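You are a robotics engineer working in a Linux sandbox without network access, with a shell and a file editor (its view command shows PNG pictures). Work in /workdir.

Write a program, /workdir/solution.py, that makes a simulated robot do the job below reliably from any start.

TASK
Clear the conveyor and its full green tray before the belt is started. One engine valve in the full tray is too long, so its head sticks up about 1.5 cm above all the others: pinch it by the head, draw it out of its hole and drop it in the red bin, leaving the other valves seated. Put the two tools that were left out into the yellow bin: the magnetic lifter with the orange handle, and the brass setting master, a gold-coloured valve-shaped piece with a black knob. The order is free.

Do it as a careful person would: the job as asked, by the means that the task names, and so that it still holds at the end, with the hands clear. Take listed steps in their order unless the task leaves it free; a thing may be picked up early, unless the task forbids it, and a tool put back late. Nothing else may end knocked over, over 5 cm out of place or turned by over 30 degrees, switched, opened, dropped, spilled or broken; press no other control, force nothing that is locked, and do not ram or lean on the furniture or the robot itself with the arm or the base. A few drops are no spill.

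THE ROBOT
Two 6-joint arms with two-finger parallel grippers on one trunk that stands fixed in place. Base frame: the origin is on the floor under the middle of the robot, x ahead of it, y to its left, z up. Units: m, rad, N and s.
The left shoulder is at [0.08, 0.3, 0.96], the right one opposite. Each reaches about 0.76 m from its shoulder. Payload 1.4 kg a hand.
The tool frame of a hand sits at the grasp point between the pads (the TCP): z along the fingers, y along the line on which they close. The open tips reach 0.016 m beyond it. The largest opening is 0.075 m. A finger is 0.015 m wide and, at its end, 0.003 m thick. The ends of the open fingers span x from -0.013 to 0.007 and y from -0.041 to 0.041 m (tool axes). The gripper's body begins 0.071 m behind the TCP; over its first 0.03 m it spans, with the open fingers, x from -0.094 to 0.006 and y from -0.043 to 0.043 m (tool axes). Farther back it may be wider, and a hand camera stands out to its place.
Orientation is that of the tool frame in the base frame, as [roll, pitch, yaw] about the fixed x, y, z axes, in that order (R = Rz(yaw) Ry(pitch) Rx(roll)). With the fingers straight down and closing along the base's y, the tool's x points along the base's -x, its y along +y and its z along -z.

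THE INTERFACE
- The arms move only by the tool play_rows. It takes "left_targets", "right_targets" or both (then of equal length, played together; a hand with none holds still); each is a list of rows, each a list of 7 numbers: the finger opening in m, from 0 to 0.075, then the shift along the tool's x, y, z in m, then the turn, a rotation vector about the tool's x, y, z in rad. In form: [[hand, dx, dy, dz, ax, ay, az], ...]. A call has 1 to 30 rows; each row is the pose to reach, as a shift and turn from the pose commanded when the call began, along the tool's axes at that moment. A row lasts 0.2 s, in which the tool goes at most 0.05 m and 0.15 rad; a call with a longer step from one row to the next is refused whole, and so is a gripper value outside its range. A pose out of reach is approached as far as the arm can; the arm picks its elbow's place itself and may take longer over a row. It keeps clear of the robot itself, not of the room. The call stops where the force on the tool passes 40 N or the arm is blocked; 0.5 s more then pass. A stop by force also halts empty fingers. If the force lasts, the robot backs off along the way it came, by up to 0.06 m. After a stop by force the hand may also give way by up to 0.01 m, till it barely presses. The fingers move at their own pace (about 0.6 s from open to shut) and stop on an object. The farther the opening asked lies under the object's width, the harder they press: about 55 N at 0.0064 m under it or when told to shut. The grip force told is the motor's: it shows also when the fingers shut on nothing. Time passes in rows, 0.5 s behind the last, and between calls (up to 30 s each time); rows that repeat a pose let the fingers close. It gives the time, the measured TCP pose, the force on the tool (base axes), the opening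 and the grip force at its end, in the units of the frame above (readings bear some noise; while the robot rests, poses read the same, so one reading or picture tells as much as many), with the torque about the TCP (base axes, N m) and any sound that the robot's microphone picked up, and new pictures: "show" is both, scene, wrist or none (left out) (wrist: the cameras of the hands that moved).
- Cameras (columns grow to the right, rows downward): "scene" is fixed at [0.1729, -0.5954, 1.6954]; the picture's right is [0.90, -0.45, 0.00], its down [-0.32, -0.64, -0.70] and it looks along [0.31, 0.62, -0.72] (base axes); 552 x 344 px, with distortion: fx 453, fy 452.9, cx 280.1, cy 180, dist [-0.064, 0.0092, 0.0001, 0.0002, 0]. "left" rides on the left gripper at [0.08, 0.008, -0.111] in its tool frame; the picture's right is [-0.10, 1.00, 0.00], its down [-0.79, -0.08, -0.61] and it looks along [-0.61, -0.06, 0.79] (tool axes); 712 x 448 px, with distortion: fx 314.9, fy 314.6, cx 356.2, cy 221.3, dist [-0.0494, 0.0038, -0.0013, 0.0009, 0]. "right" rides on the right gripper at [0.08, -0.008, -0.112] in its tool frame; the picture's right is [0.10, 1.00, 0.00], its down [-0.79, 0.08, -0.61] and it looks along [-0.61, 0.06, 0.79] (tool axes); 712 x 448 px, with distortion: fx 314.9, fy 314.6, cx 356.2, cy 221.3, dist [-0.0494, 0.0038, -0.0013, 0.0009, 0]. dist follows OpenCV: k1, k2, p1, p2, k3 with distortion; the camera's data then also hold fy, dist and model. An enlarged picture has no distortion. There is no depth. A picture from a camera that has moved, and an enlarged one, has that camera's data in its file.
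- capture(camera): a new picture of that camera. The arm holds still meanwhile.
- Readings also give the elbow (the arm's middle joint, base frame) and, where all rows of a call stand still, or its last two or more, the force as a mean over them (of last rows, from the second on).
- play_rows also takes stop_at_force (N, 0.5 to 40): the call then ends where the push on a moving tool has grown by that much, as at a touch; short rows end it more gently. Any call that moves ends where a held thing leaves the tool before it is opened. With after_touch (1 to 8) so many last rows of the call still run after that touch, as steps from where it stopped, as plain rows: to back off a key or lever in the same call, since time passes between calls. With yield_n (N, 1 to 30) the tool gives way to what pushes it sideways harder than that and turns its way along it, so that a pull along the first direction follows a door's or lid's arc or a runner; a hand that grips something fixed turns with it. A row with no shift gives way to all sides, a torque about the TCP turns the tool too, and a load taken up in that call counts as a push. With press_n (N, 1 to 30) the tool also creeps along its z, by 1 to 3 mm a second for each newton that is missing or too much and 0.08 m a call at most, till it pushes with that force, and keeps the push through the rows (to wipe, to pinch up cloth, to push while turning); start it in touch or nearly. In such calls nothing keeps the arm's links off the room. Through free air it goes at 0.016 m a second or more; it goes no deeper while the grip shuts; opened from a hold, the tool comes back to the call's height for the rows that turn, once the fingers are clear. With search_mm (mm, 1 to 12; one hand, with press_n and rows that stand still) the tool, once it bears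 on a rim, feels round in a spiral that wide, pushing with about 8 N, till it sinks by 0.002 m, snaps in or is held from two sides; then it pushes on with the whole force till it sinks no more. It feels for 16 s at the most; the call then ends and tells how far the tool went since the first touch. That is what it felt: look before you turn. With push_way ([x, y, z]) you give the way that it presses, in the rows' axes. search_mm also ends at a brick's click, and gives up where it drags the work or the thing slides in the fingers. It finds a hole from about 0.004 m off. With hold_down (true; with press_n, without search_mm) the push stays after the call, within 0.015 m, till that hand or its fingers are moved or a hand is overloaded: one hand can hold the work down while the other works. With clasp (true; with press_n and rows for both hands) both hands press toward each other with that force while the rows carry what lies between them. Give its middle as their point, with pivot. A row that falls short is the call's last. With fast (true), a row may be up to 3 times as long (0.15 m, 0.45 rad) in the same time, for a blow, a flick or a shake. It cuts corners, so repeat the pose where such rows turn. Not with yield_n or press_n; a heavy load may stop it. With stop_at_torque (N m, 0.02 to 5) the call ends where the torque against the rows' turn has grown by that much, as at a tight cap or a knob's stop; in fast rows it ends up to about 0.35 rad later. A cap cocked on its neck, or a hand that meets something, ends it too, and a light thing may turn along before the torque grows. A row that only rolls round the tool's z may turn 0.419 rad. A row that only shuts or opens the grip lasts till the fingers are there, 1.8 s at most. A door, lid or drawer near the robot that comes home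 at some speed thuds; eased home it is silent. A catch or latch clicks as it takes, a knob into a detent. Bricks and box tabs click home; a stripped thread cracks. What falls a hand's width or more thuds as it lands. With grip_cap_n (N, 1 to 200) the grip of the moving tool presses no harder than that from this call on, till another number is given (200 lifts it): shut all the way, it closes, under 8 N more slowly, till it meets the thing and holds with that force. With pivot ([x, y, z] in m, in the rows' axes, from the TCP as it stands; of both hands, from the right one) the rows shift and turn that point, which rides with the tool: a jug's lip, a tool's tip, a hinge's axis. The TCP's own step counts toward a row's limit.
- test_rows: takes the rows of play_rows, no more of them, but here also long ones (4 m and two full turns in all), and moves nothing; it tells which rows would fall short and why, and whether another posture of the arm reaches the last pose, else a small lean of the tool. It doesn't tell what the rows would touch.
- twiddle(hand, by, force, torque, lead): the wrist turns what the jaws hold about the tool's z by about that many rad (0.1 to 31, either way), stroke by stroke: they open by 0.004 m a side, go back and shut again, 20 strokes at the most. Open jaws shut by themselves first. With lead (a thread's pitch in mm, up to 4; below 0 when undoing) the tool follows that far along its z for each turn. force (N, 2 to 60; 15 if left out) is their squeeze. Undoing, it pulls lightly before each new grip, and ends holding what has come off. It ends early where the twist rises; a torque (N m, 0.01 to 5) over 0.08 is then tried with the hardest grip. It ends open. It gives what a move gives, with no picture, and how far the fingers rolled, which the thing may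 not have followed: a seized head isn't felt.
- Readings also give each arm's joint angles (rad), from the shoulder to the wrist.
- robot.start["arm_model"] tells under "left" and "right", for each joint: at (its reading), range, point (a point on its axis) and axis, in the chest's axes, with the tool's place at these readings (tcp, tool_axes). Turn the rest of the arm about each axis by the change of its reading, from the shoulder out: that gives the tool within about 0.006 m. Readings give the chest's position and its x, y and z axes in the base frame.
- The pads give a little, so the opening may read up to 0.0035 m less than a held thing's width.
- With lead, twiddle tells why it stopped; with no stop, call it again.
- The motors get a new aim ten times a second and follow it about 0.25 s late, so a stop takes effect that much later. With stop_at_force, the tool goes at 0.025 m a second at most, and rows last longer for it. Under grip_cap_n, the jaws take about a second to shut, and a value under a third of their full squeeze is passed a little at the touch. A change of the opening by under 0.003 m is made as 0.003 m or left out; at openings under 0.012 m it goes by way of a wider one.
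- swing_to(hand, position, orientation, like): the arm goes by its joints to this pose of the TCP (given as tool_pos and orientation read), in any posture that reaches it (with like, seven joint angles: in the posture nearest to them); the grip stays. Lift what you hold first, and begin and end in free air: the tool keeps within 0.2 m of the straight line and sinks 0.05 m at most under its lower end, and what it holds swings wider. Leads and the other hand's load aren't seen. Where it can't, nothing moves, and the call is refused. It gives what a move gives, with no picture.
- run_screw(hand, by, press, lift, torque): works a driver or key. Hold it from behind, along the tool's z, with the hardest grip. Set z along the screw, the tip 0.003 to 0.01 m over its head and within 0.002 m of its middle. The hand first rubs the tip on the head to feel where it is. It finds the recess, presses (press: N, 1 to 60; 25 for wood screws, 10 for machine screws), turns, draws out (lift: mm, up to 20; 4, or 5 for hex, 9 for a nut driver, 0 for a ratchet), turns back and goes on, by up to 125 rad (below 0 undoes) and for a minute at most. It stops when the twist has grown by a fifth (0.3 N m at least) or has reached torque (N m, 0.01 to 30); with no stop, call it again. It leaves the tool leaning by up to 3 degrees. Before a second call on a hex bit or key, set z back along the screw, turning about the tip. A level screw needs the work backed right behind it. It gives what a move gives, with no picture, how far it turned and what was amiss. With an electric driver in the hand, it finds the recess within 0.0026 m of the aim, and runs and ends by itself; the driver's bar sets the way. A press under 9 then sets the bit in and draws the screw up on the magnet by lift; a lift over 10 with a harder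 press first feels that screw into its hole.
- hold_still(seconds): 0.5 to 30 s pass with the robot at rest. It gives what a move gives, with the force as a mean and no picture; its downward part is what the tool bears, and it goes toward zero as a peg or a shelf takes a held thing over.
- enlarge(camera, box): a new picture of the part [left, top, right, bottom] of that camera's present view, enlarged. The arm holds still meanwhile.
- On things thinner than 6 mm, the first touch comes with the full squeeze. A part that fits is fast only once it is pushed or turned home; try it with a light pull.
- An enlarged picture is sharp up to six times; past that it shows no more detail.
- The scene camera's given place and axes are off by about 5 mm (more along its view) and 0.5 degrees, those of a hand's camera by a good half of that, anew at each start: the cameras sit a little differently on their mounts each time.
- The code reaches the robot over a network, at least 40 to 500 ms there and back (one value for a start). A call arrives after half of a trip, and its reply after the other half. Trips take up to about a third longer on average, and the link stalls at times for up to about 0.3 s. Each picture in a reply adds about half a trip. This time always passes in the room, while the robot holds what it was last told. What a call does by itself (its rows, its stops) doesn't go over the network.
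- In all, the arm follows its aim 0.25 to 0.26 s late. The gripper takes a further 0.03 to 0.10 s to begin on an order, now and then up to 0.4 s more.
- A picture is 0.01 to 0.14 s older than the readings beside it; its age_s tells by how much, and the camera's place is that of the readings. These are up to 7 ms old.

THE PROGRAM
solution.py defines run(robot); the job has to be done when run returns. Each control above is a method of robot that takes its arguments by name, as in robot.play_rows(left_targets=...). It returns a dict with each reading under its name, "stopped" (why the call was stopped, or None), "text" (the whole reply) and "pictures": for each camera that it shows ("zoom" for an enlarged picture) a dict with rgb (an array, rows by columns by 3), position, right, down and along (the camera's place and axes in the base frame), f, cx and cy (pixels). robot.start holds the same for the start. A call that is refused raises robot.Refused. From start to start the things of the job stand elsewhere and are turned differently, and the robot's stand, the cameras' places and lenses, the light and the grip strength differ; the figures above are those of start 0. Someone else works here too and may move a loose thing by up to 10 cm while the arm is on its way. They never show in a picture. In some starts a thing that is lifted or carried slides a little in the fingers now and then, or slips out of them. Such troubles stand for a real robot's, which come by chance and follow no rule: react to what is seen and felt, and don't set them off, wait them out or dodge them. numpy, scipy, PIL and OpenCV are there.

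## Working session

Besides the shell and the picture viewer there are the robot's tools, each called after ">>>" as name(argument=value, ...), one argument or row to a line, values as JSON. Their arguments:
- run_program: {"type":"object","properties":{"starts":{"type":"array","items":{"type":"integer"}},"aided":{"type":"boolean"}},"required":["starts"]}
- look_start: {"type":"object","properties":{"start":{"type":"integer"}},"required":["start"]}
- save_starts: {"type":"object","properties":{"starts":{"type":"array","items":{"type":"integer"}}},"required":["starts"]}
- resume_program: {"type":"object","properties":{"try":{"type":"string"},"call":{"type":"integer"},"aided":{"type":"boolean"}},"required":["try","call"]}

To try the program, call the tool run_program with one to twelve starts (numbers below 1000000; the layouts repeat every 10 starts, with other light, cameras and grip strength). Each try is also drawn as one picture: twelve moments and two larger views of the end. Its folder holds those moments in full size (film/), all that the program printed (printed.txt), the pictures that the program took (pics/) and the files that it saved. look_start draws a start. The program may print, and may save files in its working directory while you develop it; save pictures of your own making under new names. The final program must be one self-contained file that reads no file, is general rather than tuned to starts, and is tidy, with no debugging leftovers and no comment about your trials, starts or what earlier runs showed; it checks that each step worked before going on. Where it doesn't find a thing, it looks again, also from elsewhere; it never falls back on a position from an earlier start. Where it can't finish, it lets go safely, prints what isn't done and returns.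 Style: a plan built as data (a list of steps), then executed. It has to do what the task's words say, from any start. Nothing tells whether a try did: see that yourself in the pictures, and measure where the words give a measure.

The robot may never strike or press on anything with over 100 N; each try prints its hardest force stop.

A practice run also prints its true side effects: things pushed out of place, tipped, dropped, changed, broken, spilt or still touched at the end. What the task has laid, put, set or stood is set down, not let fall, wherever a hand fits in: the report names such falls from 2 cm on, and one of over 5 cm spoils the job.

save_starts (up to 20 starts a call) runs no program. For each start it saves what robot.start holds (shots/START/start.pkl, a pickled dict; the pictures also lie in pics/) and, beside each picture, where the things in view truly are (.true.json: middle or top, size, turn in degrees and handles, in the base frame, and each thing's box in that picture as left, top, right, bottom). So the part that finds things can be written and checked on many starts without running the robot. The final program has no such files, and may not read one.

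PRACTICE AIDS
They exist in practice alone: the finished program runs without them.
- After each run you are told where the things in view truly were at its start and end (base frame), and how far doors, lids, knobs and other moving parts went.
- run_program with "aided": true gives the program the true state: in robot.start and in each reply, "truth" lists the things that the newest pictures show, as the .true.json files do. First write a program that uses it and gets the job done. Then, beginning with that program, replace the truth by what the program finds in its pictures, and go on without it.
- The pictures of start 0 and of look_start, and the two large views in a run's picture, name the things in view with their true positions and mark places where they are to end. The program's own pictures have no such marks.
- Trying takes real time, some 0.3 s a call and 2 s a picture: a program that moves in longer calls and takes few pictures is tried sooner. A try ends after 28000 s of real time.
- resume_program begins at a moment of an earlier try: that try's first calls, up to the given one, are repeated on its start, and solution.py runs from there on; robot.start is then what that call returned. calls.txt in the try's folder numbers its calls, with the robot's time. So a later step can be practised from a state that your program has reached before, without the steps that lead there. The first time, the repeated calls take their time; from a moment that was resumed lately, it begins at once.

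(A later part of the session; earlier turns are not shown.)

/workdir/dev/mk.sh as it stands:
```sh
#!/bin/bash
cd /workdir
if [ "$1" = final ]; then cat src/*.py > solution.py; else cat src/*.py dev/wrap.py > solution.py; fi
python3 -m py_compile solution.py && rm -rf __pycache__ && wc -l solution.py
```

```bash
cd /workdir; cat src/c_arm.py src/d_cell.py
```

```text
# ---------------------------------------------------------------- the robot

class Arm:
    """Kinematics of one arm, for whole batches of poses."""

    def __init__(self, start, side):
        model, chest = start["arm_model"][side], np.array(start["chest axes"])
        self.used = np.linalg.norm(model["axis"], axis=1) > 0.5
        self.rest, self.limits, points, axes = (np.array(model[key])[self.used]
                                                for key in ("at", "range", "point", "axis"))
        self.points, self.axes = points @ chest + start["chest position"], unit(axes @ chest)
        self.tcp = model["tcp"] @ chest + start["chest position"]
        self.tool = Rotation.from_matrix((model["tool_axes"] @ chest).T).as_matrix()
        self.wrist = self.points[5] + dot(self.points[4] - self.points[5], self.axes[5]) * self.axes[5]
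        self.upper_arm, self.forearm = self.points[2] - self.points[1], self.points[3] - self.points[2]
        self.bend = angle_about(self.axes[1], self.upper_arm, self.forearm)
        self.limits += np.outer([0.07, 0.07, 0.07, 0.19, 0.19, 0.12], [1, -1])   # the wrist's readings err most
        self.limits[2, 0] = self.rest[2] - self.bend + 0.45      # the elbow never goes quite straight

    def forward(self, joints, count=6):
        """The TCP and tool axes; with a smaller count, a point on the joint that follows so many."""
        R, t = np.eye(3), np.zeros(3)
        for k in range(count):
            step = turn(self.axes[k], joints[..., k] - self.rest[k])
            R, t = R @ step, t + apply(R, self.points[k] - apply(step, self.points[k]))
        return t + apply(R, self.tcp if count == 6 else self.points[count]), R @ self.tool

    def solve(self, p, R):
        """Joints for a pose, elbow up. Out of reach, the elbow's angle falls below its limit."""
        swivel, pitch, _, _, tilt, roll = self.axes
        change = R @ self.tool.T
        wrist = p + apply(change, self.wrist - self.tcp) - self.points[0]
        first = angle_about(swivel, self.wrist - self.points[0], wrist)
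        back = turn(swivel, -first)
        change, wrist = back @ change, apply(back, wrist) + self.points[0]
        pointing, square = apply(change, roll), angle_about(tilt, pitch, roll)
        fifth = np.sign(square) * np.arccos(np.clip(dot(pointing, pitch), -1, 1)) - square
        pitched = angle_about(pitch, apply(turn(tilt, fifth), roll), pointing)
        sixth = angle_about(roll, tilt, apply(inverse(turn(pitch, pitched) @ turn(tilt, fifth)) @ change, tilt))
        span = wrist - apply(turn(pitch, pitched), self.wrist - self.points[3]) - self.points[1]
        a, b = np.linalg.norm([self.upper_arm, self.forearm], axis=1)
        cosine = (dot(span, span) - a * a - b * b) / (2 * a * b)
        third = np.arccos(np.clip(cosine, -1, 1)) - np.maximum(cosine - 1, 0) - self.bend
        second = angle_about(pitch, self.upper_arm + apply(turn(pitch, third), self.forearm), span)
        return self.rest + np.stack([first, second, third, pitched - second - third, fifth, sixth], -1)

    def strain(self, joints):
        """By how much the joints pass their working range."""
        return np.abs(joints - np.clip(joints, *self.limits.T)).sum(-1)

    def raised(self, joints, height):
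        """Joints that lift the tool by about the height. The elbow keeps its angle, so they are in reach."""
        radius = np.linalg.norm((self.forward(joints, 3)[0] - self.points[0])[..., :2], axis=-1)
        lifted = joints + (height / radius)[..., None] * [0, -1, 0, 1, 0, 0]
        lifted[..., 3] = np.minimum(lifted[..., 3], np.maximum(joints[..., 3], self.limits[3, 1]))
        return lifted


@dataclass
class Load:
    """A rod in the fingers: its middle and axis in tool axes, and the opening that holds it."""
    rod: Rod
    middle: np.ndarray
    axis: np.ndarray
    width: float


class Hand:
    """An arm with its gripper and camera. Its poses are true ones: the readings, corrected."""

    def __init__(self, robot, side):
        self.robot, self.side, self.reading = robot, side, robot.start
        self.arm = Arm(robot.start, side)
        self.home = np.clip(self.joints, *self.arm.limits.T)
        self.asked, self.load = WIDE_OPEN, None
        self.offsets, self.shift, self.calibrated = np.zeros(6), np.zeros(3), False
        p, R = self.read("tool_pos"), Rotation.from_euler("xyz", self.read("orientation")).as_matrix()
        camera = View(robot.start["pictures"][side])
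        self.camera = camera.placed((camera.position - p) @ R, R.T @ camera.axes)

    def read(self, name):
        return np.array(self.reading[f"{self.side}_{name}"])

    @property
    def joints(self):
        return self.read("joint angles")[self.arm.used]

    @property
    def opening(self):
        return float(self.read("opening"))

    def pose(self, joints=None, count=6):
        p, R = self.arm.forward((self.joints if joints is None else joints) + self.offsets, count)
        return p + self.shift, R

    def solve(self, p, R):
        return self.arm.solve(p - self.shift, R) - self.offsets

    def balls(self, joints, opening, load=None):
        """Centres and radii of balls that stand for the forearm, the hand and its load."""
        p, R = self.pose(joints)
        groups = [(finger, np.zeros(finger.shape[-2])) for finger in finger_points(opening)] + [hand_balls()]
        if load:
            groups.append(load.rod.balls(load.middle, load.axis))
        groups = [(p[..., None, :] + points @ inverse(R), radii) for points, radii in groups]
        groups.append((np.linspace(self.pose(joints, 2)[0], self.pose(joints, 3)[0], 5, axis=-2), np.full(5, 0.04)))
        return np.concatenate([points for points, _ in groups], -2), np.concatenate([radii for _, radii in groups])

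    def play(self, steps, **options):
        """Play shifts and turns; a stop or a lost load is a setback."""
        rows = [[self.asked, *map(float, step)] for step in steps]
        try:
            self.reading = self.robot.play_rows(**{f"{self.side}_targets": rows}, **options)
        except self.robot.Refused as refusal:
            raise Setback(f"the {self.side} arm refused a move: {refusal}")
        if self.load and self.opening < max(0.001, self.load.width - 0.012):
            name, self.load = self.load.rod.name, None
            raise Setback(f"the {name} slipped out of the fingers")
        if self.reading["stopped"]:
            raise Setback(self.reading["stopped"])

    def follow(self, path, step=0.03):
        """Go through rows of joints. Rows are taken from the measured pose, so any lag is made up."""
        rows = []
        for a, b in zip([self.joints, *path], path):
            p, R = self.arm.forward(np.linspace(a, b, 11))
            shifts, turns = np.diff(p, axis=0), rotation_vector(inverse(R[:-1]) @ R[1:])
            effort = max(np.linalg.norm(shifts, axis=1).max() / step, np.linalg.norm(turns, axis=1).max() / 0.1)
            rows += list(np.linspace(a, b, 2 + int(10 * effort))[1:])
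        for part in np.array_split(rows, 1 + len(rows) // 26):
            (p0, R0), (p, R) = self.arm.forward(self.joints), self.arm.forward(part)
            self.play(np.c_[(p - p0) @ R0, rotation_vector(R0.T @ R)])
            if np.linalg.norm(self.arm.forward(self.joints)[0] - p[-1]) > 0.04:
                raise Setback(f"the {self.side} arm fell short of its aim")

    def settle(self, goal, within=0.002):
        """Go to near joints, then nudge on against their friction till the tool is there."""
        self.follow([goal], step=0.01)
        (p, R), pushed = self.pose(goal), np.zeros(3)
        for _ in range(5):
            here, axes = self.pose()
            pushed += 0.7 * (p - here)
            miss = max(np.linalg.norm(p - here), 0.1 * np.linalg.norm(rotation_vector(axes.T @ R)))
            if miss < within or np.linalg.norm(pushed) > 0.016:
                break
            self.follow([0.3 * self.joints + 0.7 * goal])
        if np.linalg.norm(p - self.pose()[0]) > within + 0.011:
            raise Setback(f"something is in the {self.side} hand's way")

    def grip(self, opening):
        self.asked = float(np.clip(opening, 0, WIDE_OPEN))
        self.play(np.zeros((3, 6)))

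    def mounted(self, view, joints=None):
        """The view, placed where the camera is at those joints."""
        p, R = self.pose(joints)
        return view.placed(p + R @ self.camera.position, R @ self.camera.axes)

    def look(self):
        self.play(np.zeros((1, 6)), show="wrist")
        view = View(self.reading["pictures"][self.side]).placed(self.camera.position, self.camera.axes)
        body = combinations([-0.094, 0.006], np.linspace(-0.05, 0.05, 5), [-0.068, -0.1])
        return self.mounted(view.without(view.silhouette([*finger_points(self.opening), body]), 5))

    def check_load(self, view):
        """Fit the load between the fingers anew, since it may have slid."""
        load, flat = self.load, turn([1, 0, 0], -np.pi / 2)       # lays the plane between the pads level
        held = rod_pose(flat @ load.middle, flat @ load.axis)
        pinch = flat @ (load.middle + dot(HEAD_PINCH - load.middle, load.axis) * load.axis) * [1, 1, 0]

        def doubt(poses):
            astray = np.cross(pinch - poses[:, :3], direction(poses[:, 3], poses[:, 4])) / 0.004
            change = np.linalg.norm((poses - held)[:, [0, 1, 3]] / [0.01, 0.01, 0.15], axis=1)
            return 0.02 * dot(astray, astray) + 0.02 * (poses[:, 4] / 0.1) ** 2 + 0.025 * change

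        view = view.placed(flat @ self.camera.position, flat @ self.camera.axes)
        pose, fit = fit_rod(view, load.rod, held, (0.012, 0.012, 0.003, 0.25, 0.05), doubt)
        if fit > 0.38:
            load.middle, load.axis = pose[:3] @ flat, direction(*pose[3:]) @ flat

    def release(self, opening):
        self.load = None
        self.grip(opening)

    def home_error(self):
        return self.pose(self.home)[0] - self.arm.forward(self.home)[0]

    def fit_offsets(self, sightings, tray):
        """Fit the joints' offsets to (joints, view, lattice as that view has it) sightings; gives the misfit."""
        def misfit(x, count):
            self.offsets, self.shift = x[:6], x[6:]
            errors = [x[:6] / np.radians([0.5, 0.6, 0.6, 4, 4, 4]),
                      self.home_error() / [0.03, 0.03, 0.008]]
            for joints, view, lattice in sightings[:count]:
                expected, spin = self.mounted(view, joints), turn(UP, tray.yaw - lattice.yaw)
                hole = expected.position + spin @ (lattice.origin - view.position)
                errors += [(hole - tray.nearest(hole)) / 0.0015,
                           rotation_vector(spin @ view.axes @ expected.axes.T) / 0.005]
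            return np.concatenate(errors)

        x = np.zeros(9)
        for count in range(1, len(sightings) + 1):
            x = least_squares(misfit, x, args=[count], x_scale=0.01).x
        return np.sqrt(np.mean(misfit(x, len(sightings))[9:] ** 2))


# ---------------------------------------------------------------- the conveyor, and poses that keep clear of it

def box_distance(points, box, half, top, hollow=False):
    """Distance to an upright block that stands at (x, y, yaw); if hollow, to the walls of such a bin."""
    beyond, above = np.abs(to_local(points, box, box[2])) - half, points[..., 2] - top
    side = np.linalg.norm(np.maximum(beyond, 0), axis=-1) + np.minimum(beyond.max(-1), 0)
    if hollow:
        side = np.abs(side - 0.1 * np.minimum(above, 0))
    return np.hypot(np.maximum(side, 0), np.maximum(above, 0)) + np.minimum(np.maximum(side, above), 0)


def bin_corners(pose):
    signs = combinations([-1, 0, 1], [-1, 0, 1], [0])
    corners = np.vstack([signs * [*BIN_RIM, 0] + BIN_RIM_Z * UP, signs * [*BIN_BASE, 0] + BELT_Z * UP])
    return apply(turn(UP, pose[2]), corners) + pose[[0, 1, 3]]


def rod_corners(rod, pose):
    widest = max(part.radius for part in rod.parts)
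    box = combinations([-1, 1], [-1, 1], [-0.7, 0.7]) * [rod.length / 2, widest, widest]
    return pose[:3] + box @ frame(direction(*pose[3:]), UP).T


def apart(rod, first, second):
    """How far apart the rod's ends are in two poses."""
    swing = rod.length / 2 * (direction(*first[3:]) - direction(*second[3:]))
    return max(np.linalg.norm(first[:3] - second[:3] + side * swing) for side in (-1, 1))


class Cell:
    """What is known of the conveyor. All cameras are brought to agree on where the tray is."""

    def __init__(self, lattice, corner):
        self.lattice = lattice
        self.corner = corner          # the tray's outermost hole, by the robot and the bins
        self.bins = {}                # colour: (x, y, yaw, how much higher it stood to the last camera)
        self.lying = {}               # rod: (x, y, z, yaw, slope)

    @property
    def tray(self):
        return np.r_[self.point(*HEADS_SPAN / [2, -2])[:2], self.lattice.yaw]

    def point(self, across, along, z=HEADS_Z):
        """A place given from the corner."""
        return np.r_[(self.corner + turn(UP, self.lattice.yaw) @ [across, along, 0])[:2], z]

    @property
    def belt(self):
        """The corners of the conveyor's free stretch, between its rails."""
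        return np.array([self.point(across, along, BELT_Z) for across in (-0.01, 0.36) for along in (0.02, 0.72)])

    @property
    def holes(self):
        holes = self.corner + combinations(*[np.arange(-20, 21)] * 2) @ self.lattice.steps
        return holes[self.has_hole(holes)]

    def holder(self, rod):
        """The colour of the bin that the rod lies in, if any."""
        return next((colour for colour, pose in self.bins.items()
                     if box_distance(self.lying[rod][:3], pose, BIN_BASE, BIN_RIM_Z) < 0), None)

    def resting_places(self, view, rod):
        """Where the rod may lie: the view of that place alone, its corners and its height."""
        others = [rod_corners(other, pose) for other, pose in self.lying.items() if other is not rod]
        view = view.without(view.silhouette(others), 1)
        bins = [bin_corners(pose) for pose in self.bins.values()]
        yield view.without(view.silhouette(bins), 6), self.belt, BELT_Z
        for corners, pose in zip(bins, self.bins.values()):
            yield view.without(1 - view.silhouette([corners[:9]]), 6), corners[9:], BIN_FLOOR_Z + pose[3]

    def overlap(self, rod, poses, support):
        """How deep the rod would be in the conveyor's parts or a bin's walls, per pose."""
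        centres, radii = rod.balls(poses[:, None, :3], direction(poses[:, 3], poses[:, 4])[:, None])
        return (radii - self.clearance(centres, support, ignore=self.lying)).max(1)

    def has_hole(self, points):
        return (np.abs(to_local(points, self.tray, self.tray[2])) < HEADS_SPAN / 2 + 0.01).all(-1)

    def miscount(self, views, likely=0.0):
        """The shift by whole holes, rather near the likely one, that makes the views' heads fill the tray best."""
        shifts, votes = combinations(np.arange(-3, 4), np.arange(-3, 4)) @ self.lattice.steps, 0
        for view in views:
            holes = self.lattice.in_view(view, 20)
            filled = head_middles(view, holes)[1] - 1.0 * (view.sample(view.green, holes) > 0.25) - 0.1
            votes = votes + self.has_hole(holes + shifts[:, None]) @ filled
        return shifts[(votes - dot(shifts - likely, shifts - likely) / 0.02 ** 2).argmax()]

    def clearance(self, points, support=0.0, ignore=()):
        """Distance to the nearest thing that rises above the support."""
        yaw = self.lattice.yaw
        blocks = [(np.r_[self.point(HEADS_SPAN[0] / 2 + place, 0)[:2], yaw], (half, 2.0), top)
                  for place, half, top in STRIPS]
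        trays = self.point(HEADS_SPAN[0] / 2, TRAY_HALF[1] - HEADS_SPAN[1] / 2 - 1)
        blocks.append((np.r_[trays[:2], yaw], (TRAY_HALF[0], 1.0), HEADS_Z + 0.002))
        blocks += [(pose[[0, 1, 3]], (rod.length / 2, 0.009), pose[2] + 0.010)
                   for rod, pose in self.lying.items() if rod not in ignore]
        distances = [box_distance(points, *block) for block in blocks if block[2] > support + 0.003]
        distances += [box_distance(points, pose, BIN_RIM, BIN_RIM_Z + pose[3], hollow=True)
                      for pose in self.bins.values()]
        return np.min(distances + ([] if support else [points[..., 2] - BELT_Z]), 0)

    def gap(self, hand, joints, opening, load=None, **options):
        points, radii = hand.balls(joints, opening, load)
        return (self.clearance(points, **options) - radii).min(-1)

    def trouble(self, hand, joints, opening, margin, heights=(0.0,), load=None, **options):
        """A cost for poses that are out of reach, or too near things there or on the way up from there."""
        gaps = [self.gap(hand, hand.arm.raised(joints, height), opening, load, **options) for height in heights]
        spare = np.min(gaps, 0) - margin
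        return 100 * hand.arm.strain(joints) + 1000 * np.maximum(-spare, 0) + 3 * ramp(spare, 0.02, 0) ** 2


WAY_UP = (0.0, 0.015, 0.035, 0.06)
POSTURES = combinations(np.radians(np.arange(-90, 91, 30)), np.radians([5, 20, 35, 50, 65]),
                        np.radians(np.arange(-150, 151, 30)))      # heading, lean, spin


def plan_route(cell, hand, goal):
    """Joints to pass through: up as far as is needed, across, and down to the goal."""
    def route(heights):
        return [hand.arm.raised(hand.joints, heights[0]), hand.arm.raised(goal, heights[1]), goal]

    opening, best = max(hand.opening, hand.asked), (-1, None)
    for heights in sorted(combinations(*[[0, 0.04, 0.08, 0.13, 0.2]] * 2), key=sum):
        corners = route(heights)
        gap = cell.gap(hand, np.linspace(*corners[:2], 30), opening, hand.load).min()
        if gap > (0.02 if hand.calibrated else 0.05):
            return corners
        best = max(best, (gap, corners), key=lambda option: option[0])
    if best[0] < 0.01:
        raise Setback(f"the {hand.side} arm has no clear way")
    return best[1]


def plan_look(cell, hand, target, distance, roll=None):
    """Joints from which the hand's camera sees the target from above, and clear of the fingers."""
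    ray = hand.camera.axes @ unit(np.array([0, -0.4, 1]))

    def joints_for(rows):
        R = leaning(*rows[:, :3].T)
        return hand.solve(target - apply(R, hand.camera.position + rows[:, 3:] * ray), R)

    def cost(rows):
        joints = joints_for(rows)
        twist = 0.1 * (joints[:, 5] - hand.joints[5]) ** 2 if roll is None else 20 * (joints[:, 5] - roll) ** 2
        return (cell.trouble(hand, joints, WIDE_OPEN, 0.025 if hand.calibrated else 0.06) + twist
                + 6 * (1 + apply(leaning(*rows[:, :3].T), ray)[:, 2]) + ((rows[:, 3] - distance) / 0.06) ** 2)

    row, worth = search(cost, np.c_[POSTURES, np.full(len(POSTURES), distance)], [0.3, 0.2, 0.3, 0.04], batch=120)
    if worth > 15:
        raise Setback(f"the {hand.side} hand cannot get a view")
    return joints_for(row[None])[0]


def grasp_pose(rod, pose, rows):
    """The tool's pose for rows of (place along the rod, depth, pitch, roll, side, opening)."""
    axis = direction(pose[3], pose[4])
    along = np.sign(rows[..., 4:5]) * axis
    R = turn(axis, rows[..., 3]) @ frame(along, -UP) @ turn([0, 1, 0], rows[..., 2])
    pinch = pose[:3] + (rows[..., :1] - rod.length / 2) * axis
    return pinch + 0.001 * R[..., 0] - rows[..., 1:2] * R[..., 2], R


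def plan_grasp(cell, hand, rod, side):
    """How to take a lying rod (see grasp_pose) with the camera on the given side, and the cost of that."""
    pose = cell.lying[rod]
    support = pose[2] - rod.rest_height
    low = [rod.grip_span[0], 0.004, -0.7, -1.0, side, rod.grip_width + 0.012]
    high = [rod.grip_span[1], 0.0125, 0.7, 1.0, side, rod.grip_width + 0.030]

    def cost(rows):
        rows = np.clip(rows, low, high)
        joints = hand.solve(*grasp_pose(rod, pose, rows))
        points, radii = hand.balls(joints, rows[:, 5])
        sunk = np.maximum(support + 0.001 - (points[..., 2] - radii).min(1), 0)
        unusual = (rows - [np.mean(rod.grip_span), 0.006, 0, 0, side, high[5]]) / [0.015, 0.003, 0.3, 0.5, 1, 0.012]
        return (cell.trouble(hand, joints, rows[:, 5], 0.007, WAY_UP, support=support, ignore=[rod])
                + 2000 * sunk + dot(unusual, unusual))

    seeds = combinations(rod.grip_span, [0.009], np.linspace(-0.6, 0.6, 5), np.linspace(-0.9, 0.9, 9), [side],
                         [low[5], high[5]])
    row, worth = search(cost, seeds, [0.008, 0.002, 0.2, 0.2, 0, 0.008], batch=100)
    return np.clip(row, low, high), worth


def release_pose(load, place, rows):
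    """The tool's pose for rows of (heading, lean, spin, along and across the place, height over its floor)."""
    R = leaning(*rows.T[:3])
    centres, radii = load.rod.balls(load.middle, load.axis)
    lowest = ((centres @ inverse(R))[..., 2] - radii).min(-1)
    flat = apply(turn(UP, place[2])[:2, :2], rows[..., 3:5]) + place[:2] - apply(R, load.middle)[..., :2]
    height = BIN_FLOOR_Z + place[3] + 0.4 * load.rod.easy_fall + np.abs(rows[..., 5]) - lowest
    return np.concatenate([flat, height[..., None]], -1), R


def plan_release(cell, hand, load, place, roll, like=None):
    """How to lay the load down at a bin's place (see release_pose), and the cost of that."""
    opening, floor = load.width + LET_GO, BIN_FLOOR_Z + place[3]
    centres, _ = load.rod.balls(load.middle, load.axis)
    ends = centres[np.argsort(centres @ load.axis)[[0, -1]]]
    spread = np.array([0.3, 0.2, 0.3, 0.012, 0.015, 0.006])

    def cost(rows):
        p, R = release_pose(load, place, rows)
        joints, carried = hand.solve(p, R), p[:, None] + ends @ inverse(R)
        points, sizes = hand.balls(joints, opening)
        sunk = np.maximum(floor + 0.005 - (points[..., 2] - sizes).min(1), 0)
        lower, higher = np.take_along_axis(carried, np.argsort(carried[..., 2:], 1), 1).swapaxes(0, 1)
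        landed = np.stack([lower, lower + (load.rod.length - 0.004) * unit((higher - lower) * [1, 1, 0])])
        outside = np.maximum(box_distance(landed, place, BIN_BASE - 0.011, 2.0), 0).max(0)
        change = 0.3 * (joints[:, 5] - roll) ** 2 + (0 if like is None else (((rows - like) / spread) ** 2).sum(1))
        return (cell.trouble(hand, joints, opening, 0.007, WAY_UP, load, support=BELT_Z) + 1000 * (sunk + outside)
                + ((higher[:, 2] - floor - 0.012) / load.rod.easy_fall) ** 2 + change)

    seeds = np.c_[POSTURES, np.zeros((len(POSTURES), 3))]
    return search(cost, seeds if like is None else np.vstack([seeds, like]), spread, rounds=12, batch=150)


def plan_draw(cell, hand, head):
    """The tool's pose that pinches the head, upright enough and in reach all the way up."""
    def tool_pose(rows):
        R = leaning(*rows.T)
        return head - apply(R, HEAD_PINCH), R

    def cost(rows):
        p, R = tool_pose(rows)
        off_row = (rows[:, 0] - cell.tray[2] + np.pi / 4) % (np.pi / 2) - np.pi / 4
        return (cell.trouble(hand, hand.solve(p, R), HEAD_OPENING, 0.01, support=HEADS_Z)
                + 100 * hand.arm.strain(hand.solve(p + DRAW * UP, R))
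                + (off_row / 0.2) ** 2 + ((rows[:, 1] - 0.45) / 0.3) ** 2)

    row, worth = search(cost, np.unique(POSTURES[:, :2], axis=0), [0.15, 0.15], batch=60)
    if worth > 10:
        raise Setback("the long valve is out of reach")
    p, R = tool_pose(row[None])
    return p[0], R[0]
```

```bash
cd /workdir; cat src/e_job.py; cat dev/ed.py dev/v.py
```

```text
# ---------------------------------------------------------------- the steps

# Places on the tray to look at, from its corner, and the wrist's roll for each.
TRAY_OUTLOOKS = [(0.12, -0.22, 0.0), (0.12, -0.10, -0.9), (0.25, -0.10, 0.0), (0.12, -0.35, 0.9), (0.25, -0.35, 0.0),
                 (0.00, -0.22, 0.0)]


class Job:
    def __init__(self, robot):
        self.robot = robot
        self.hands = {side: Hand(robot, side) for side in ("left", "right")}
        self.scene = View(robot.start["pictures"]["scene"])
        self.cell = None
        self.doubtful = set(BIN_COLOURS)   # bins whose place is not sure
        self.hole = None              # the one that the long valve was drawn from

    def go(self, hand, joints):
        hand.follow(plan_route(self.cell, hand, joints))

    def look_at(self, hand, target, distance=0.27, roll=None):
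        self.go(hand, plan_look(self.cell, hand, target, distance, roll))
        return hand.look()

    def zoom(self, points):
        """An enlarged scene picture of the points."""
        pixels = np.clip(self.scene.project(points), 0, self.scene.size)
        box = [*map(int, pixels.min(0)), *map(int, pixels.max(0))]
        try:
            return View(self.robot.enlarge(camera="scene", box=box)["pictures"]["zoom"])
        except self.robot.Refused:
            return View(self.robot.capture(camera="scene")["pictures"]["scene"])

    def outlooks(self, hand, first):
        """Views of the belt: of a likely place first, then all along it."""
        for target in [first] + [self.cell.point(0.15, along, BELT_Z) for along in (0.2, 0.38, 0.55, 0.08)]:
            try:
                joints = plan_look(self.cell, hand, target, 0.3)
            except Setback:
                continue
            self.go(hand, joints)
            yield hand.look()

    def tray_views(self):
        """Views of what is green, from the scene camera and then from the hands."""
        grid = flat_grid((0.25, -0.7), (0.85, 0.4), HEADS_Z, 0.005)
        green = np.nan_to_num(self.scene.sample(self.scene.green, grid)) > 0.25
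        labels = ndimage.label(ndimage.binary_opening(ndimage.binary_closing(green, iterations=4), iterations=4))[0]
        if labels.any():
            tray = grid[labels == np.bincount(labels[labels > 0]).argmax()]
            for stretch in (0.4, 0.25, 0.6):
                yield self.zoom(tray[tray[:, 1] > tray[:, 1].max() - stretch])
        for hand in self.hands.values():
            yield hand.look()

    def find_tray(self):
        for view in self.tray_views():
            found = discover_lattice(view)
            locked = found and lock_on_heads(*found)
            if locked:
                lattice = found[1]
                places = np.sort(to_local(locked[1], lattice.origin, lattice.yaw), 0)
                corner = lattice.origin + turn(UP, lattice.yaw) @ [places[1, 0], places[-2, 1], 0]
                self.cell = Cell(lattice, lattice.nearest(corner))
                self.cell.corner -= self.cell.miscount([locked[0]])
                return
        raise Setback("no tray of valves is in sight")

    def calibrate(self, side):
        hand, cell = self.hands[side], self.cell
        inner = HEADS_SPAN / 2 - 0.1
        nearest = np.clip(to_local(hand.arm.points[0], cell.tray, cell.tray[2]), -inner, inner)
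        target = cell.point(*(nearest + HEADS_SPAN / [2, -2]))
        shots, sightings = [], []
        for roll in (0, 0.9, -0.9, 0.45, -0.45, 1.3, -1.3):
            view = self.look_at(hand, target, roll=roll)
            shots.append((view.placed(hand.camera.position, hand.camera.axes), hand.opening))
            found = discover_lattice(view)
            locked = found and lock_on_heads(*found)
            if locked:
                sightings.append((hand.joints, locked[0], found[1]))
                hand.fit_offsets(sightings, cell.lattice)
            if len(sightings) == 3:
                break
        hand.camera = hand.camera.placed(hand.camera.position + camera_offset(shots), hand.camera.axes)
        if len(sightings) < 2 or hand.fit_offsets(sightings, cell.lattice) > 3:
            raise Setback(f"the {side} hand's pictures of the tray do not agree")
        views = [hand.mounted(view, joints) for joints, view, _ in sightings]
        if any(other.calibrated for other in self.hands.values()):
            hand.shift = hand.shift + cell.miscount(views, -hand.home_error())
        else:
            cell.corner -= cell.miscount(views, -hand.home_error())
        hand.calibrated = True

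    def spot_bins(self, view):
        """Bring the bins up to date from the view. One that has gone from its place becomes doubtful."""
        bins = self.cell.bins
        for colour, shade in BIN_COLOURS.items():
            pose, fit = fit_bin(view, shade, self.cell.belt, bins.get(colour))
            if fit > 0.5:
                bins[colour] = pose
                self.doubtful.discard(colour)
            elif colour in bins and np.linalg.norm(pose[:2] - bins[colour][:2]) > 0.025:
                self.doubtful.add(colour)

    def find_bins(self, hand):
        self.spot_bins(self.zoom(self.cell.belt))
        self.doubtful = set(BIN_COLOURS)
        likely = np.mean([*self.cell.bins.values()] or [self.cell.point(0.15, 0.3)], 0)
        for view in self.outlooks(hand, np.r_[likely[:2], BIN_RIM_Z]):
            self.spot_bins(view)
            if not self.doubtful:
                return
        raise Setback(f"the {min(self.doubtful)} bin is not in sight")

    def spot_rod(self, view, rod, likely=None):
        """Bring the rod's place up to date from the view; tells whether it shows."""
        best = 0.40, None
        for part, corners, support in self.cell.resting_places(view, rod):
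            def doubt(poses):
                elsewhere = 1 if likely is None else np.linalg.norm(poses[:, :2] - likely[:2], axis=1) > 0.06
                return 0.08 * elsewhere + 0.2 * ramp(self.cell.overlap(rod, poses, support), 0.003, 0.009)

            pose, fit = fit_rod(part, rod, rod_seeds(part, rod, corners, support), doubt=doubt)
            best = max(best, (fit, pose), key=lambda option: option[0])
        if best[1] is not None:
            self.cell.lying[rod] = best[1]
        return best[1] is not None

    def find_rod(self, hand, rod):
        likely = self.cell.lying.pop(rod, hand.pose()[0])
        for view in self.outlooks(hand, np.r_[likely[:2], BELT_Z]):
            self.spot_bins(view)
            if self.spot_rod(view, rod, likely):
                return
        raise Setback(f"the {rod.name} is not in sight")

    def survey(self, side):
        view = self.zoom(self.cell.belt)
        self.spot_bins(view)
        for rod in (LIFTER, MASTER):
            self.spot_rod(view, rod)
        self.find_bins(self.hands[side])

    def pick(self, hand, rod, colour):
        cell, options = self.cell, []
        for side in (-1, 1):
            row, worth = plan_grasp(cell, hand, rod, side)
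            p, R = grasp_pose(rod, cell.lying[rod], row)
            load = Load(rod, (cell.lying[rod][:3] - p) @ R, direction(*cell.lying[rod][3:]) @ R, rod.grip_width)
            later = plan_release(cell, hand, load, cell.bins[colour], hand.solve(p, R)[5])[1]
            options.append((worth + later - side, worth, row))
        _, worth, row = min(options, key=lambda option: option[0])
        if worth > 20:
            raise Setback(f"the {rod.name} lies where the fingers cannot take it")
        hand.grip(row[5])
        for height in (0.07, 0.025, 0.0):
            pose = cell.lying[rod]
            joints = hand.arm.raised(hand.solve(*grasp_pose(rod, pose, row)), height)
            if height > 0.05:
                self.go(hand, joints)
            hand.settle(joints, 0.002 + height / 10)
            new, fit = fit_rod(hand.look(), rod, pose, (0.008, 0.008, 0, 0.08, 0))
            if fit < 0.28 or apart(rod, new, pose) > 0.008 + height / 7:
                raise Setback(f"the {rod.name} is no longer where it was seen")
            cell.lying[rod] = new
        self.take(hand, rod, cell.lying[rod], rod.grip_width)
        hand.follow([hand.arm.raised(hand.joints, 0.06)], step=0.015)
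        hand.check_load(hand.look())

    def take(self, hand, rod, pose, width):
        opening = hand.asked
        hand.grip(0)
        if not max(0.001, width - 0.006) < hand.opening < width + 0.005:
            hand.grip(opening)
            raise Setback(f"the fingers missed the {rod.name}")
        p, R = hand.pose()
        hand.load = Load(rod, (pose[:3] - p) @ R * [1, 0, 1], unit(direction(*pose[3:]) @ R * [1, 0, 1]), hand.opening)
        self.cell.lying.pop(rod, None)

    def lay_down(self, hand, place):
        """Let the load go at the place, and take the hand up."""
        load = hand.load
        p, R = hand.pose()
        pose = rod_pose(p + R @ load.middle, R @ load.axis)
        pose[[2, 4]] = BIN_FLOOR_Z + place[3] + load.rod.rest_height, load.rod.rest_slope
        self.cell.lying[load.rod] = pose
        hand.release(load.width + LET_GO)
        hand.follow([hand.arm.raised(hand.joints, 0.085)], step=0.015)

    def put(self, hand, colour):
        cell, load, row = self.cell, hand.load, None

        def aim():
            return hand.solve(*release_pose(load, cell.bins[colour], row))

        def steady(joints, within):
            """Whether a new look leaves the aim where it was."""
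            view = hand.look()
            self.spot_bins(view)
            if colour in self.doubtful:
                raise Setback(f"the {colour} bin is no longer where it was seen")
            if hand.pose()[0][2] > hand.pose(joints)[0][2] + 0.05:
                hand.check_load(view)
            return np.linalg.norm(hand.pose(aim())[0] - hand.pose(joints)[0]) < within

        for _ in range(4):
            row, _ = plan_release(cell, hand, load, cell.bins[colour], hand.joints[5], row)
            joints = aim()
            self.go(hand, hand.arm.raised(joints, 0.08))
            hand.settle(hand.arm.raised(joints, 0.08), 0.005)
            if steady(joints, 0.008):
                joints = aim()
                hand.settle(joints, 0.003)
                if steady(joints, 0.02):
                    return self.lay_down(hand, cell.bins[colour])
                self.back_off()
        raise Setback(f"the hand finds no steady place over the {colour} bin")

    def set_down(self, hand):
        """Lay whatever the hand still holds on a free part of the belt."""
        if hand.load:
            spots = np.array([self.cell.point(0.15, along, BIN_FLOOR_Z) for along in np.arange(0.1, 0.6, 0.03)])
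            room = self.cell.clearance(spots, BELT_Z) - 0.1 * np.abs(spots[:, 1] - hand.arm.points[0, 1])
            place = np.r_[spots[room.argmax(), :2], self.cell.lattice.yaw + np.pi / 2, BELT_Z - BIN_FLOOR_Z]
            row, _ = plan_release(self.cell, hand, hand.load, place, hand.joints[5])
            joints = hand.solve(*release_pose(hand.load, place, row))
            self.go(hand, hand.arm.raised(joints, 0.08))
            hand.settle(joints, 0.003)
            self.lay_down(hand, place)

    def stow(self, side, rod, colour):
        hand = self.hands[side]
        if hand.load and hand.load.rod is not rod:
            self.set_down(hand)
        if self.doubtful:
            self.find_bins(hand)
        if not hand.load:
            self.find_rod(hand, rod)
            if self.cell.holder(rod) == colour:
                return
            self.pick(hand, rod, colour)
        self.put(hand, colour)
        self.find_rod(hand, rod)
        if self.cell.holder(rod) != colour:
            raise Setback(f"the {rod.name} did not end in the {colour} bin")

    def find_long_valve(self, hand, holes):
        """The one of the holes whose head is seen to stand out from two places, if any."""
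        votes = np.zeros(len(holes))
        for across, along, roll in TRAY_OUTLOOKS:
            view = self.look_at(hand, self.cell.point(across, along), 0.24, roll)
            locked = lock_on_heads(view, self.cell.lattice)
            if locked:
                votes += standing_out(locked[0], holes)
            if votes.max() >= 2:
                break
        return holes[votes.argmax()] if votes.max() >= 1 else None

    def draw(self, hand, hole):
        head = hole + LEAST_RISE * UP
        p, R = plan_draw(self.cell, hand, head)
        hand.grip(HEAD_OPENING)
        self.go(hand, hand.solve(p + 0.05 * UP, R))
        for height in (0.05, 0.02, 0.0):
            hand.settle(hand.solve(p + height * UP, R), 0.0015 + height / 10)
            view = hand.look()
            locked = lock_on_heads(view, self.cell.lattice)
            if locked:
                p = view.position + view.axes @ locked[0].axes.T @ (head - locked[0].position) - R @ HEAD_PINCH
        if np.linalg.norm(hand.pose()[0] - p) > 0.002:
            hand.settle(hand.solve(p, R), 0.0015)
        middle = p + R @ HEAD_PINCH - (VALVE.length / 2 - 0.001) * UP
        self.take(hand, VALVE, rod_pose(middle, UP), 2 * HEAD_RADIUS)
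        self.hole = hole
        try:
            for low, high in ((0, 0.03), (0.03, 0.06), (0.06, DRAW)):
                hand.follow([hand.solve(p + height * UP, R) for height in np.arange(high, low + 0.001, -0.005)[::-1]])
        except Setback:
            hand.release(HEAD_OPENING)    # the valve slides back into its hole
            raise
        hand.follow([hand.arm.raised(hand.joints, 0.03)], step=0.01)

    def reject(self, side, colour):
        hand = self.hands[side]
        if not hand.load:
            hole = self.find_long_valve(hand, self.cell.holes if self.hole is None else self.hole[None])
            if hole is not None:
                self.draw(hand, hole)
            elif self.hole is None:
                raise Setback("no valve is seen to stand out")
        self.stow(side, VALVE, colour)

    def back_off(self):
        """Take any hand that is down among the things straight up."""
        for hand in self.hands.values():
            lowest = hand.balls(hand.joints, hand.opening, hand.load)[0][:, 2].min()
            if lowest < BIN_RIM_Z + 0.02:
                hand.follow([hand.arm.raised(hand.joints, BIN_RIM_Z + 0.03 - lowest)], step=0.015)

    def park(self, side):
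        hand = self.hands[side]
        self.set_down(hand)
        self.go(hand, hand.home)


Step = namedtuple("Step", "aim action arguments needs", defaults=[(), ()])
PLAN = [
    Step("find the tray", Job.find_tray),
    Step("calibrate the left hand", Job.calibrate, ["left"], ["find the tray"]),
    Step("find the bins", Job.survey, ["left"], ["find the tray"]),
    Step("put the lifter into the yellow bin", Job.stow, ["left", LIFTER, "yellow"], ["calibrate the left hand"]),
    Step("put the master into the yellow bin", Job.stow, ["left", MASTER, "yellow"], ["calibrate the left hand"]),
    Step("take the left hand away", Job.park, ["left"], ["find the tray"]),
    Step("calibrate the right hand", Job.calibrate, ["right"], ["find the tray"]),
    Step("drop the long valve into the red bin", Job.reject, ["right", "red"], ["calibrate the right hand"]),
    Step("take the right hand away", Job.park, ["right"], ["find the tray"]),
]
ATTEMPTS = 4


def attempt(job, step):
    """Carry out a step, again after each setback; tells whether it got done."""
    for count in range(ATTEMPTS):
        try:
            if count:
                job.back_off()
            step.action(job, *step.arguments)
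            return True
        except Setback as setback:
            print(f"{step.aim}: {setback}")
    return False


def run(robot):
    job, undone = Job(robot), []
    for step in PLAN:
        if set(step.needs) & set(undone) or not attempt(job, step):
            undone.append(step.aim)
    print("not done: " + "; ".join(undone) if undone else "all done")
def edit(path, *pairs):
    s=open(path).read()
    for a,b in pairs:
        if isinstance(a,tuple):
            i=s.index(a[0]); j=s.index(a[1],i) if a[1] else len(s); s=s[:i]+b+s[j:]
        else:
            assert s.count(a)==1,(path,a,s.count(a)); s=s.replace(a,b)
    open(path,'w').write(s)
from lib import *
a=sys.argv[1:]; kw=dict(cols=2,scale=1,gamma=0.7,marks=1)
while '=' in a[0]: k,v=a.pop(0).split('='); kw[k]=float(v)
ims=[]
for x in a:
    if not x.isdigit() or x[0]=='0' and len(x)==3: L=runlog(x); name=x; continue
    d=L['views'][int(x)]; im=overlay(d,kw['gamma'],kw['marks']); cv2.putText(im,f"{name} {x} {d['where']}",(4,im.shape[0]-6),0,0.5,(0,255,255),1,cv2.LINE_AA); ims.append(im)
tile(ims,int(kw['cols']),scale=kw['scale'])
```

```bash
cd /workdir; dev/mk.sh; cat dev/lib.py
```

```text
1403 solution.py
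import glob, json, pickle, os, sys, time
_src=''.join(open(f).read() for f in sorted(glob.glob('/workdir/src/*.py')))
open('/workdir/dev/_sol.py','w').write(_src)
from _sol import *
import _sol
np.set_printoptions(precision=3,suppress=True,linewidth=190)
def load(path):
    d=json.load(open(path.replace('.png','.json'))); d['rgb']=cv2.imread(path)[...,::-1]; return View(d)
def truth(s):
    T={}
    for c in ('scene','left','right'):
        for t in json.load(open(f'/workdir/shots/{s%10}/pics/000_{c}.true.json'))['things']: T[t['name']]=t
    return T
def show(v,gamma=0.7): return np.ascontiguousarray(((v.rgb/255.)**gamma*255).astype(np.uint8)[...,::-1])
def poly(im,v,P,col): cv2.polylines(im,[(v.project(np.asarray(P))*16).astype(np.int32)],False,col,1,cv2.LINE_AA,4)
def draw_rod(im,v,rod,pose,col=(255,0,255)):
    m,a=pose[:3],direction(pose[3],pose[4]); l=unit(np.cross(a,m-v.position))
    pts=[(s-rod.length/2,r) for s0,s1,r0,_,t in rod.parts for s,r in ((s0,0.003 if t else r0),(s0+t,r0),(s1,r0))]
    poly(im,v,[m+a*s+l*r for s,r in pts]+[m+a*s-l*r for s,r in pts[::-1]]+[m+a*pts[0][0]+l*pts[0][1]],col)
def draw_bin(im,v,pose,col=(255,255,0)):
    for h,z in ((BIN_RIM,BIN_RIM_Z),(BIN_BASE,BELT_Z)):
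        c=np.array([[1,1],[1,-1],[-1,-1],[-1,1],[1,1]])*h; P=np.c_[c,np.zeros(5)]@turn(UP,pose[2]).T+[pose[0],pose[1],z+(pose[3] if len(pose)>3 else 0)]
        poly(im,v,np.concatenate([np.linspace(a,b,8) for a,b in zip(P,P[1:])]),col)
def tile(ims,cols=2,out='/tmp/m.png',scale=1):
    H=max(i.shape[0] for i in ims); W=max(i.shape[1] for i in ims); M=np.zeros((H*((len(ims)+cols-1)//cols),W*cols,3),np.uint8)
    for k,i in enumerate(ims): M[(k//cols)*H:(k//cols)*H+i.shape[0],(k%cols)*W:(k%cols)*W+i.shape[1]]=i
    cv2.imwrite(out,M if scale==1 else cv2.resize(M,None,fx=scale,fy=scale,interpolation=cv2.INTER_AREA))
def unpack(d):
    v=View.__new__(View); v.rgb=cv2.imdecode(d['png'],1).astype(np.float32); v.size=np.array(v.rgb.shape[1::-1])
    v.blind=np.unpackbits(d['blind'])[:v.size.prod()].reshape(v.rgb.shape[:2])
    for k in ('position','axes','focal','centre','dist'): setattr(v,k,d[k])
    return v
def runlog(name): return pickle.load(open(glob.glob(f'/workdir/runs/{name}*/log.pkl')[0],'rb'))
RODS={r.name:r for r in (LIFTER,MASTER,VALVE)}
def overlay(d,gamma=0.7,marks=True):
    v=unpack(d['view']); im=show(v,gamma)
    if marks and d['cell']:
        for p in d['cell']['bins'].values(): draw_bin(im,v,p)
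        for n,p in d['cell']['lying'].items(): draw_rod(im,v,RODS[n],p)
        if d.get('load'):
            n,m,a=d['load']; p,R=d['pose']; a=R@a; draw_rod(im,v,RODS[n],np.r_[p+R@m,np.arctan2(a[1],a[0]),np.arcsin(a[2])],(0,255,0))
        cv2.drawContours(im,cv2.findContours(v.blind.copy(),cv2.RETR_LIST,cv2.CHAIN_APPROX_NONE)[0],-1,(90,60,0),1)
    return im
```

>>> run_program(
  starts=[4,3,6,1],
  aided=true,
)

```text
start 4: the program ran to its end; ended at 325 s after 144 calls; force stops 0; side effects: none; picture: runs/012_start4/film.png
truly, at the start (base frame, m): long engine valve middle [0.582, -0.188, 0.881], turned -180.0 degrees; reject bin middle [0.488, 0.179, 0.835], turned -90.0 degrees; brass setting master middle [0.468, 0.318, 0.814], turned 180.0 degrees; rework bin middle [0.608, 0.18, 0.835], turned -90.0 degrees; magnetic lifter middle [0.59, 0.377, 0.814], turned 180.0 degrees; engine valve middle [0.372, -0.447, 0.882], turned 180.0 degrees; engine valve middle [0.372, -0.4, 0.882], turned -180.0 degrees; engine valve middle [0.395, -0.47, 0.882], turned -180.0 degrees; engine valve middle [0.395, -0.423, 0.882], turned -180.0 degrees; engine valve middle [0.395, -0.376, 0.882], turned 180.0 degrees; engine valve middle [0.419, -0.447, 0.882], turned -180.0 degrees; engine valve middle [0.419, -0.4, 0.882], turned 180.0 degrees; engine valve middle [0.442, -0.47, 0.882], turned 180.0 degrees; engine valve middle [0.395, -0.329, 0.882], turned -180.0 degrees; engine valve middle [0.442, -0.423, 0.882], turned -180.0 degrees; engine valve middle [0.372, -0.306, 0.882], turned 180.0 degrees
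truly, at the end (base frame, m): long engine valve middle [0.483, 0.209, 0.817], turned 44.0 degrees; reject bin middle [0.488, 0.178, 0.835], turned -89.0 degrees; brass setting master middle [0.593, 0.181, 0.818], turned 163.0 degrees; rework bin middle [0.608, 0.18, 0.835], turned -90.0 degrees; magnetic lifter middle [0.628, 0.176, 0.818], turned 166.0 degrees; engine valve middle [0.372, -0.447, 0.882], turned 180.0 degrees; engine valve middle [0.395, -0.47, 0.882], turned -180.0 degrees; engine valve middle [0.372, -0.4, 0.882], turned -180.0 degrees; engine valve middle [0.395, -0.423, 0.882], turned -180.0 degrees; engine valve middle [0.376, -0.6, 0.882], turned -180.0 degrees; engine valve middle [0.4, -0.576, 0.882], turned -180.0 degrees; engine valve middle [0.395, -0.376, 0.882], turned 180.0 degrees; engine valve middle [0.442, -0.47, 0.882], turned 180.0 degrees; engine valve middle [0.372, -0.353, 0.882], turned 180.0 degrees; engine valve middle [0.419, -0.4, 0.882], turned 180.0 degrees; engine valve middle [0.4, -0.623, 0.882], turned -180.0 degrees
[26] put the lifter into the yellow bin: the magnetic lifter slipped out of the fingers
[144] all done

start 3: the program ran to its end; ended at 411 s after 163 calls; force stops 0; side effects: none; picture: runs/012_start3/film.png
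truly, at the start (base frame, m): long engine valve middle [0.582, -0.188, 0.881], turned -180.0 degrees; reject bin middle [0.488, 0.179, 0.835], turned -90.0 degrees; brass setting master middle [0.468, 0.318, 0.814], turned 180.0 degrees; rework bin middle [0.616, 0.138, 0.835], turned -92.0 degrees; magnetic lifter middle [0.59, 0.377, 0.814], turned 180.0 degrees; engine valve middle [0.372, -0.447, 0.882], turned 180.0 degrees; engine valve middle [0.372, -0.4, 0.882], turned -180.0 degrees; engine valve middle [0.395, -0.47, 0.882], turned -180.0 degrees; engine valve middle [0.395, -0.423, 0.882], turned -180.0 degrees; engine valve middle [0.372, -0.353, 0.882], turned 180.0 degrees; engine valve middle [0.395, -0.376, 0.882], turned 180.0 degrees; engine valve middle [0.419, -0.447, 0.882], turned -180.0 degrees; engine valve middle [0.419, -0.4, 0.882], turned 180.0 degrees; engine valve middle [0.442, -0.47, 0.882], turned 180.0 degrees; engine valve middle [0.395, -0.329, 0.882], turned -180.0 degrees; engine valve middle [0.442, -0.423, 0.882], turned -180.0 degrees
truly, at the end (base frame, m): long engine valve middle [0.484, 0.203, 0.817], turned 45.0 degrees; reject bin middle [0.488, 0.179, 0.835], turned -90.0 degrees; brass setting master middle [0.6, 0.141, 0.818], turned 176.0 degrees; rework bin middle [0.615, 0.138, 0.835], turned -92.0 degrees; magnetic lifter middle [0.632, 0.146, 0.818], turned 169.0 degrees; engine valve middle [0.372, -0.447, 0.882], turned 180.0 degrees; engine valve middle [0.395, -0.47, 0.882], turned -180.0 degrees; engine valve middle [0.372, -0.4, 0.882], turned -180.0 degrees; engine valve middle [0.395, -0.423, 0.882], turned -180.0 degrees; engine valve middle [0.419, -0.447, 0.882], turned -180.0 degrees; engine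 valve middle [0.395, -0.376, 0.882], turned 180.0 degrees; engine valve middle [0.372, -0.353, 0.882], turned 180.0 degrees; engine valve middle [0.419, -0.4, 0.882], turned 180.0 degrees; engine valve middle [0.4, -0.576, 0.882], turned -180.0 degrees; engine valve middle [0.376, -0.6, 0.882], turned -180.0 degrees; engine valve middle [0.442, -0.47, 0.882], turned 180.0 degrees
[28] put the lifter into the yellow bin: the magnetic lifter slipped out of the fingers
[71] put the master into the yellow bin: the brass setting master slipped out of the fingers
[86] put the master into the yellow bin: the brass setting master slipped out of the fingers
[163] all done

start 6: the program ran to its end; ended at 273 s after 110 calls; force stops 0; side effects: none; picture: runs/012_start6/film.png
truly, at the start (base frame, m): long engine valve middle [0.582, -0.238, 0.881], turned -180.0 degrees; reject bin middle [0.488, 0.129, 0.835], turned -90.0 degrees; brass setting master middle [0.468, 0.268, 0.814], turned 180.0 degrees; rework bin middle [0.608, 0.13, 0.835], turned -90.0 degrees; magnetic lifter middle [0.59, 0.327, 0.814], turned 180.0 degrees; engine valve middle [0.372, -0.45, 0.882], turned -180.0 degrees; engine valve middle [0.372, -0.497, 0.882], turned 180.0 degrees; engine valve middle [0.372, -0.403, 0.882], turned 180.0 degrees; engine valve middle [0.395, -0.473, 0.882], turned -180.0 degrees; engine valve middle [0.395, -0.426, 0.882], turned 180.0 degrees; engine valve middle [0.395, -0.52, 0.882], turned -180.0 degrees; engine valve middle [0.372, -0.356, 0.882], turned 180.0 degrees; engine valve middle [0.395, -0.379, 0.882], turned -180.0 degrees; engine valve middle [0.419, -0.45, 0.882], turned 180.0 degrees; engine valve middle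 [0.419, -0.497, 0.882], turned -180.0 degrees; engine valve middle [0.419, -0.403, 0.882], turned 180.0 degrees
truly, at the end (base frame, m): long engine valve middle [0.48, 0.162, 0.817], turned 43.0 degrees; reject bin middle [0.488, 0.13, 0.835], turned -90.0 degrees; brass setting master middle [0.603, 0.132, 0.818], turned 171.0 degrees; rework bin middle [0.608, 0.13, 0.835], turned -90.0 degrees; magnetic lifter middle [0.63, 0.129, 0.818], turned 166.0 degrees; engine valve middle [0.372, -0.497, 0.882], turned 180.0 degrees; engine valve middle [0.372, -0.45, 0.882], turned -180.0 degrees; engine valve middle [0.395, -0.473, 0.882], turned -180.0 degrees; engine valve middle [0.395, -0.52, 0.882], turned -180.0 degrees; engine valve middle [0.372, -0.403, 0.882], turned 180.0 degrees; engine valve middle [0.395, -0.426, 0.882], turned 180.0 degrees; engine valve middle [0.419, -0.497, 0.882], turned -180.0 degrees; engine valve middle [0.419, -0.45, 0.882], turned 180.0 degrees; engine valve middle [0.395, -0.379, 0.882], turned -180.0 degrees; engine valve middle [0.372, -0.356, 0.882], turned 180.0 degrees; engine valve middle [0.419, -0.403, 0.882], turned 180.0 degrees
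[110] all done

start 1: the program ran to its end; ended at 301 s after 128 calls; force stops 0; side effects: none; picture: runs/012_start1/film.png
truly, at the start (base frame, m): long engine valve middle [0.582, -0.288, 0.881], turned -180.0 degrees; reject bin middle [0.488, 0.079, 0.835], turned -90.0 degrees; brass setting master middle [0.468, 0.218, 0.814], turned 180.0 degrees; rework bin middle [0.611, 0.104, 0.835], turned 87.0 degrees; magnetic lifter middle [0.59, 0.277, 0.814], turned 180.0 degrees; engine valve middle [0.372, -0.453, 0.882], turned 180.0 degrees; engine valve middle [0.372, -0.5, 0.882], turned -180.0 degrees; engine valve middle [0.372, -0.406, 0.882], turned 180.0 degrees; engine valve middle [0.395, -0.476, 0.882], turned 180.0 degrees; engine valve middle [0.395, -0.429, 0.882], turned -180.0 degrees; engine valve middle [0.372, -0.359, 0.882], turned -180.0 degrees; engine valve middle [0.395, -0.523, 0.882], turned -180.0 degrees; engine valve middle [0.395, -0.382, 0.882], turned -180.0 degrees; engine valve middle [0.419, -0.453, 0.882], turned 180.0 degrees; engine valve middle [0.419, -0.5, 0.882], turned 180.0 degrees; engine valve middle [0.419, -0.406, 0.882], turned -180.0 degrees
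truly, at the end (base frame, m): long engine valve middle [0.485, 0.101, 0.817], turned -174.0 degrees; reject bin middle [0.488, 0.079, 0.835], turned -90.0 degrees; brass setting master middle [0.581, 0.103, 0.818], turned 5.0 degrees; rework bin middle [0.61, 0.104, 0.835], turned 87.0 degrees; magnetic lifter middle [0.623, 0.106, 0.818], turned 167.0 degrees; engine valve middle [0.372, -0.5, 0.882], turned -180.0 degrees; engine valve middle [0.372, -0.453, 0.882], turned 180.0 degrees; engine valve middle [0.372, -0.547, 0.882], turned 180.0 degrees; engine valve middle [0.395, -0.476, 0.882], turned 180.0 degrees; engine valve middle [0.372, -0.406, 0.882], turned 180.0 degrees; engine valve middle [0.395, -0.523, 0.882], turned -180.0 degrees; engine valve middle [0.395, -0.429, 0.882], turned -180.0 degrees; engine valve middle [0.419, -0.5, 0.882], turned 180.0 degrees; engine valve middle [0.395, -0.57, 0.882], turned -180.0 degrees; engine valve middle [0.419, -0.453, 0.882], turned 180.0 degrees; engine valve middle [0.395, -0.382, 0.882], turned -180.0 degrees
[59] put the master into the yellow bin: the brass setting master slipped out of the fingers
[128] all done
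```

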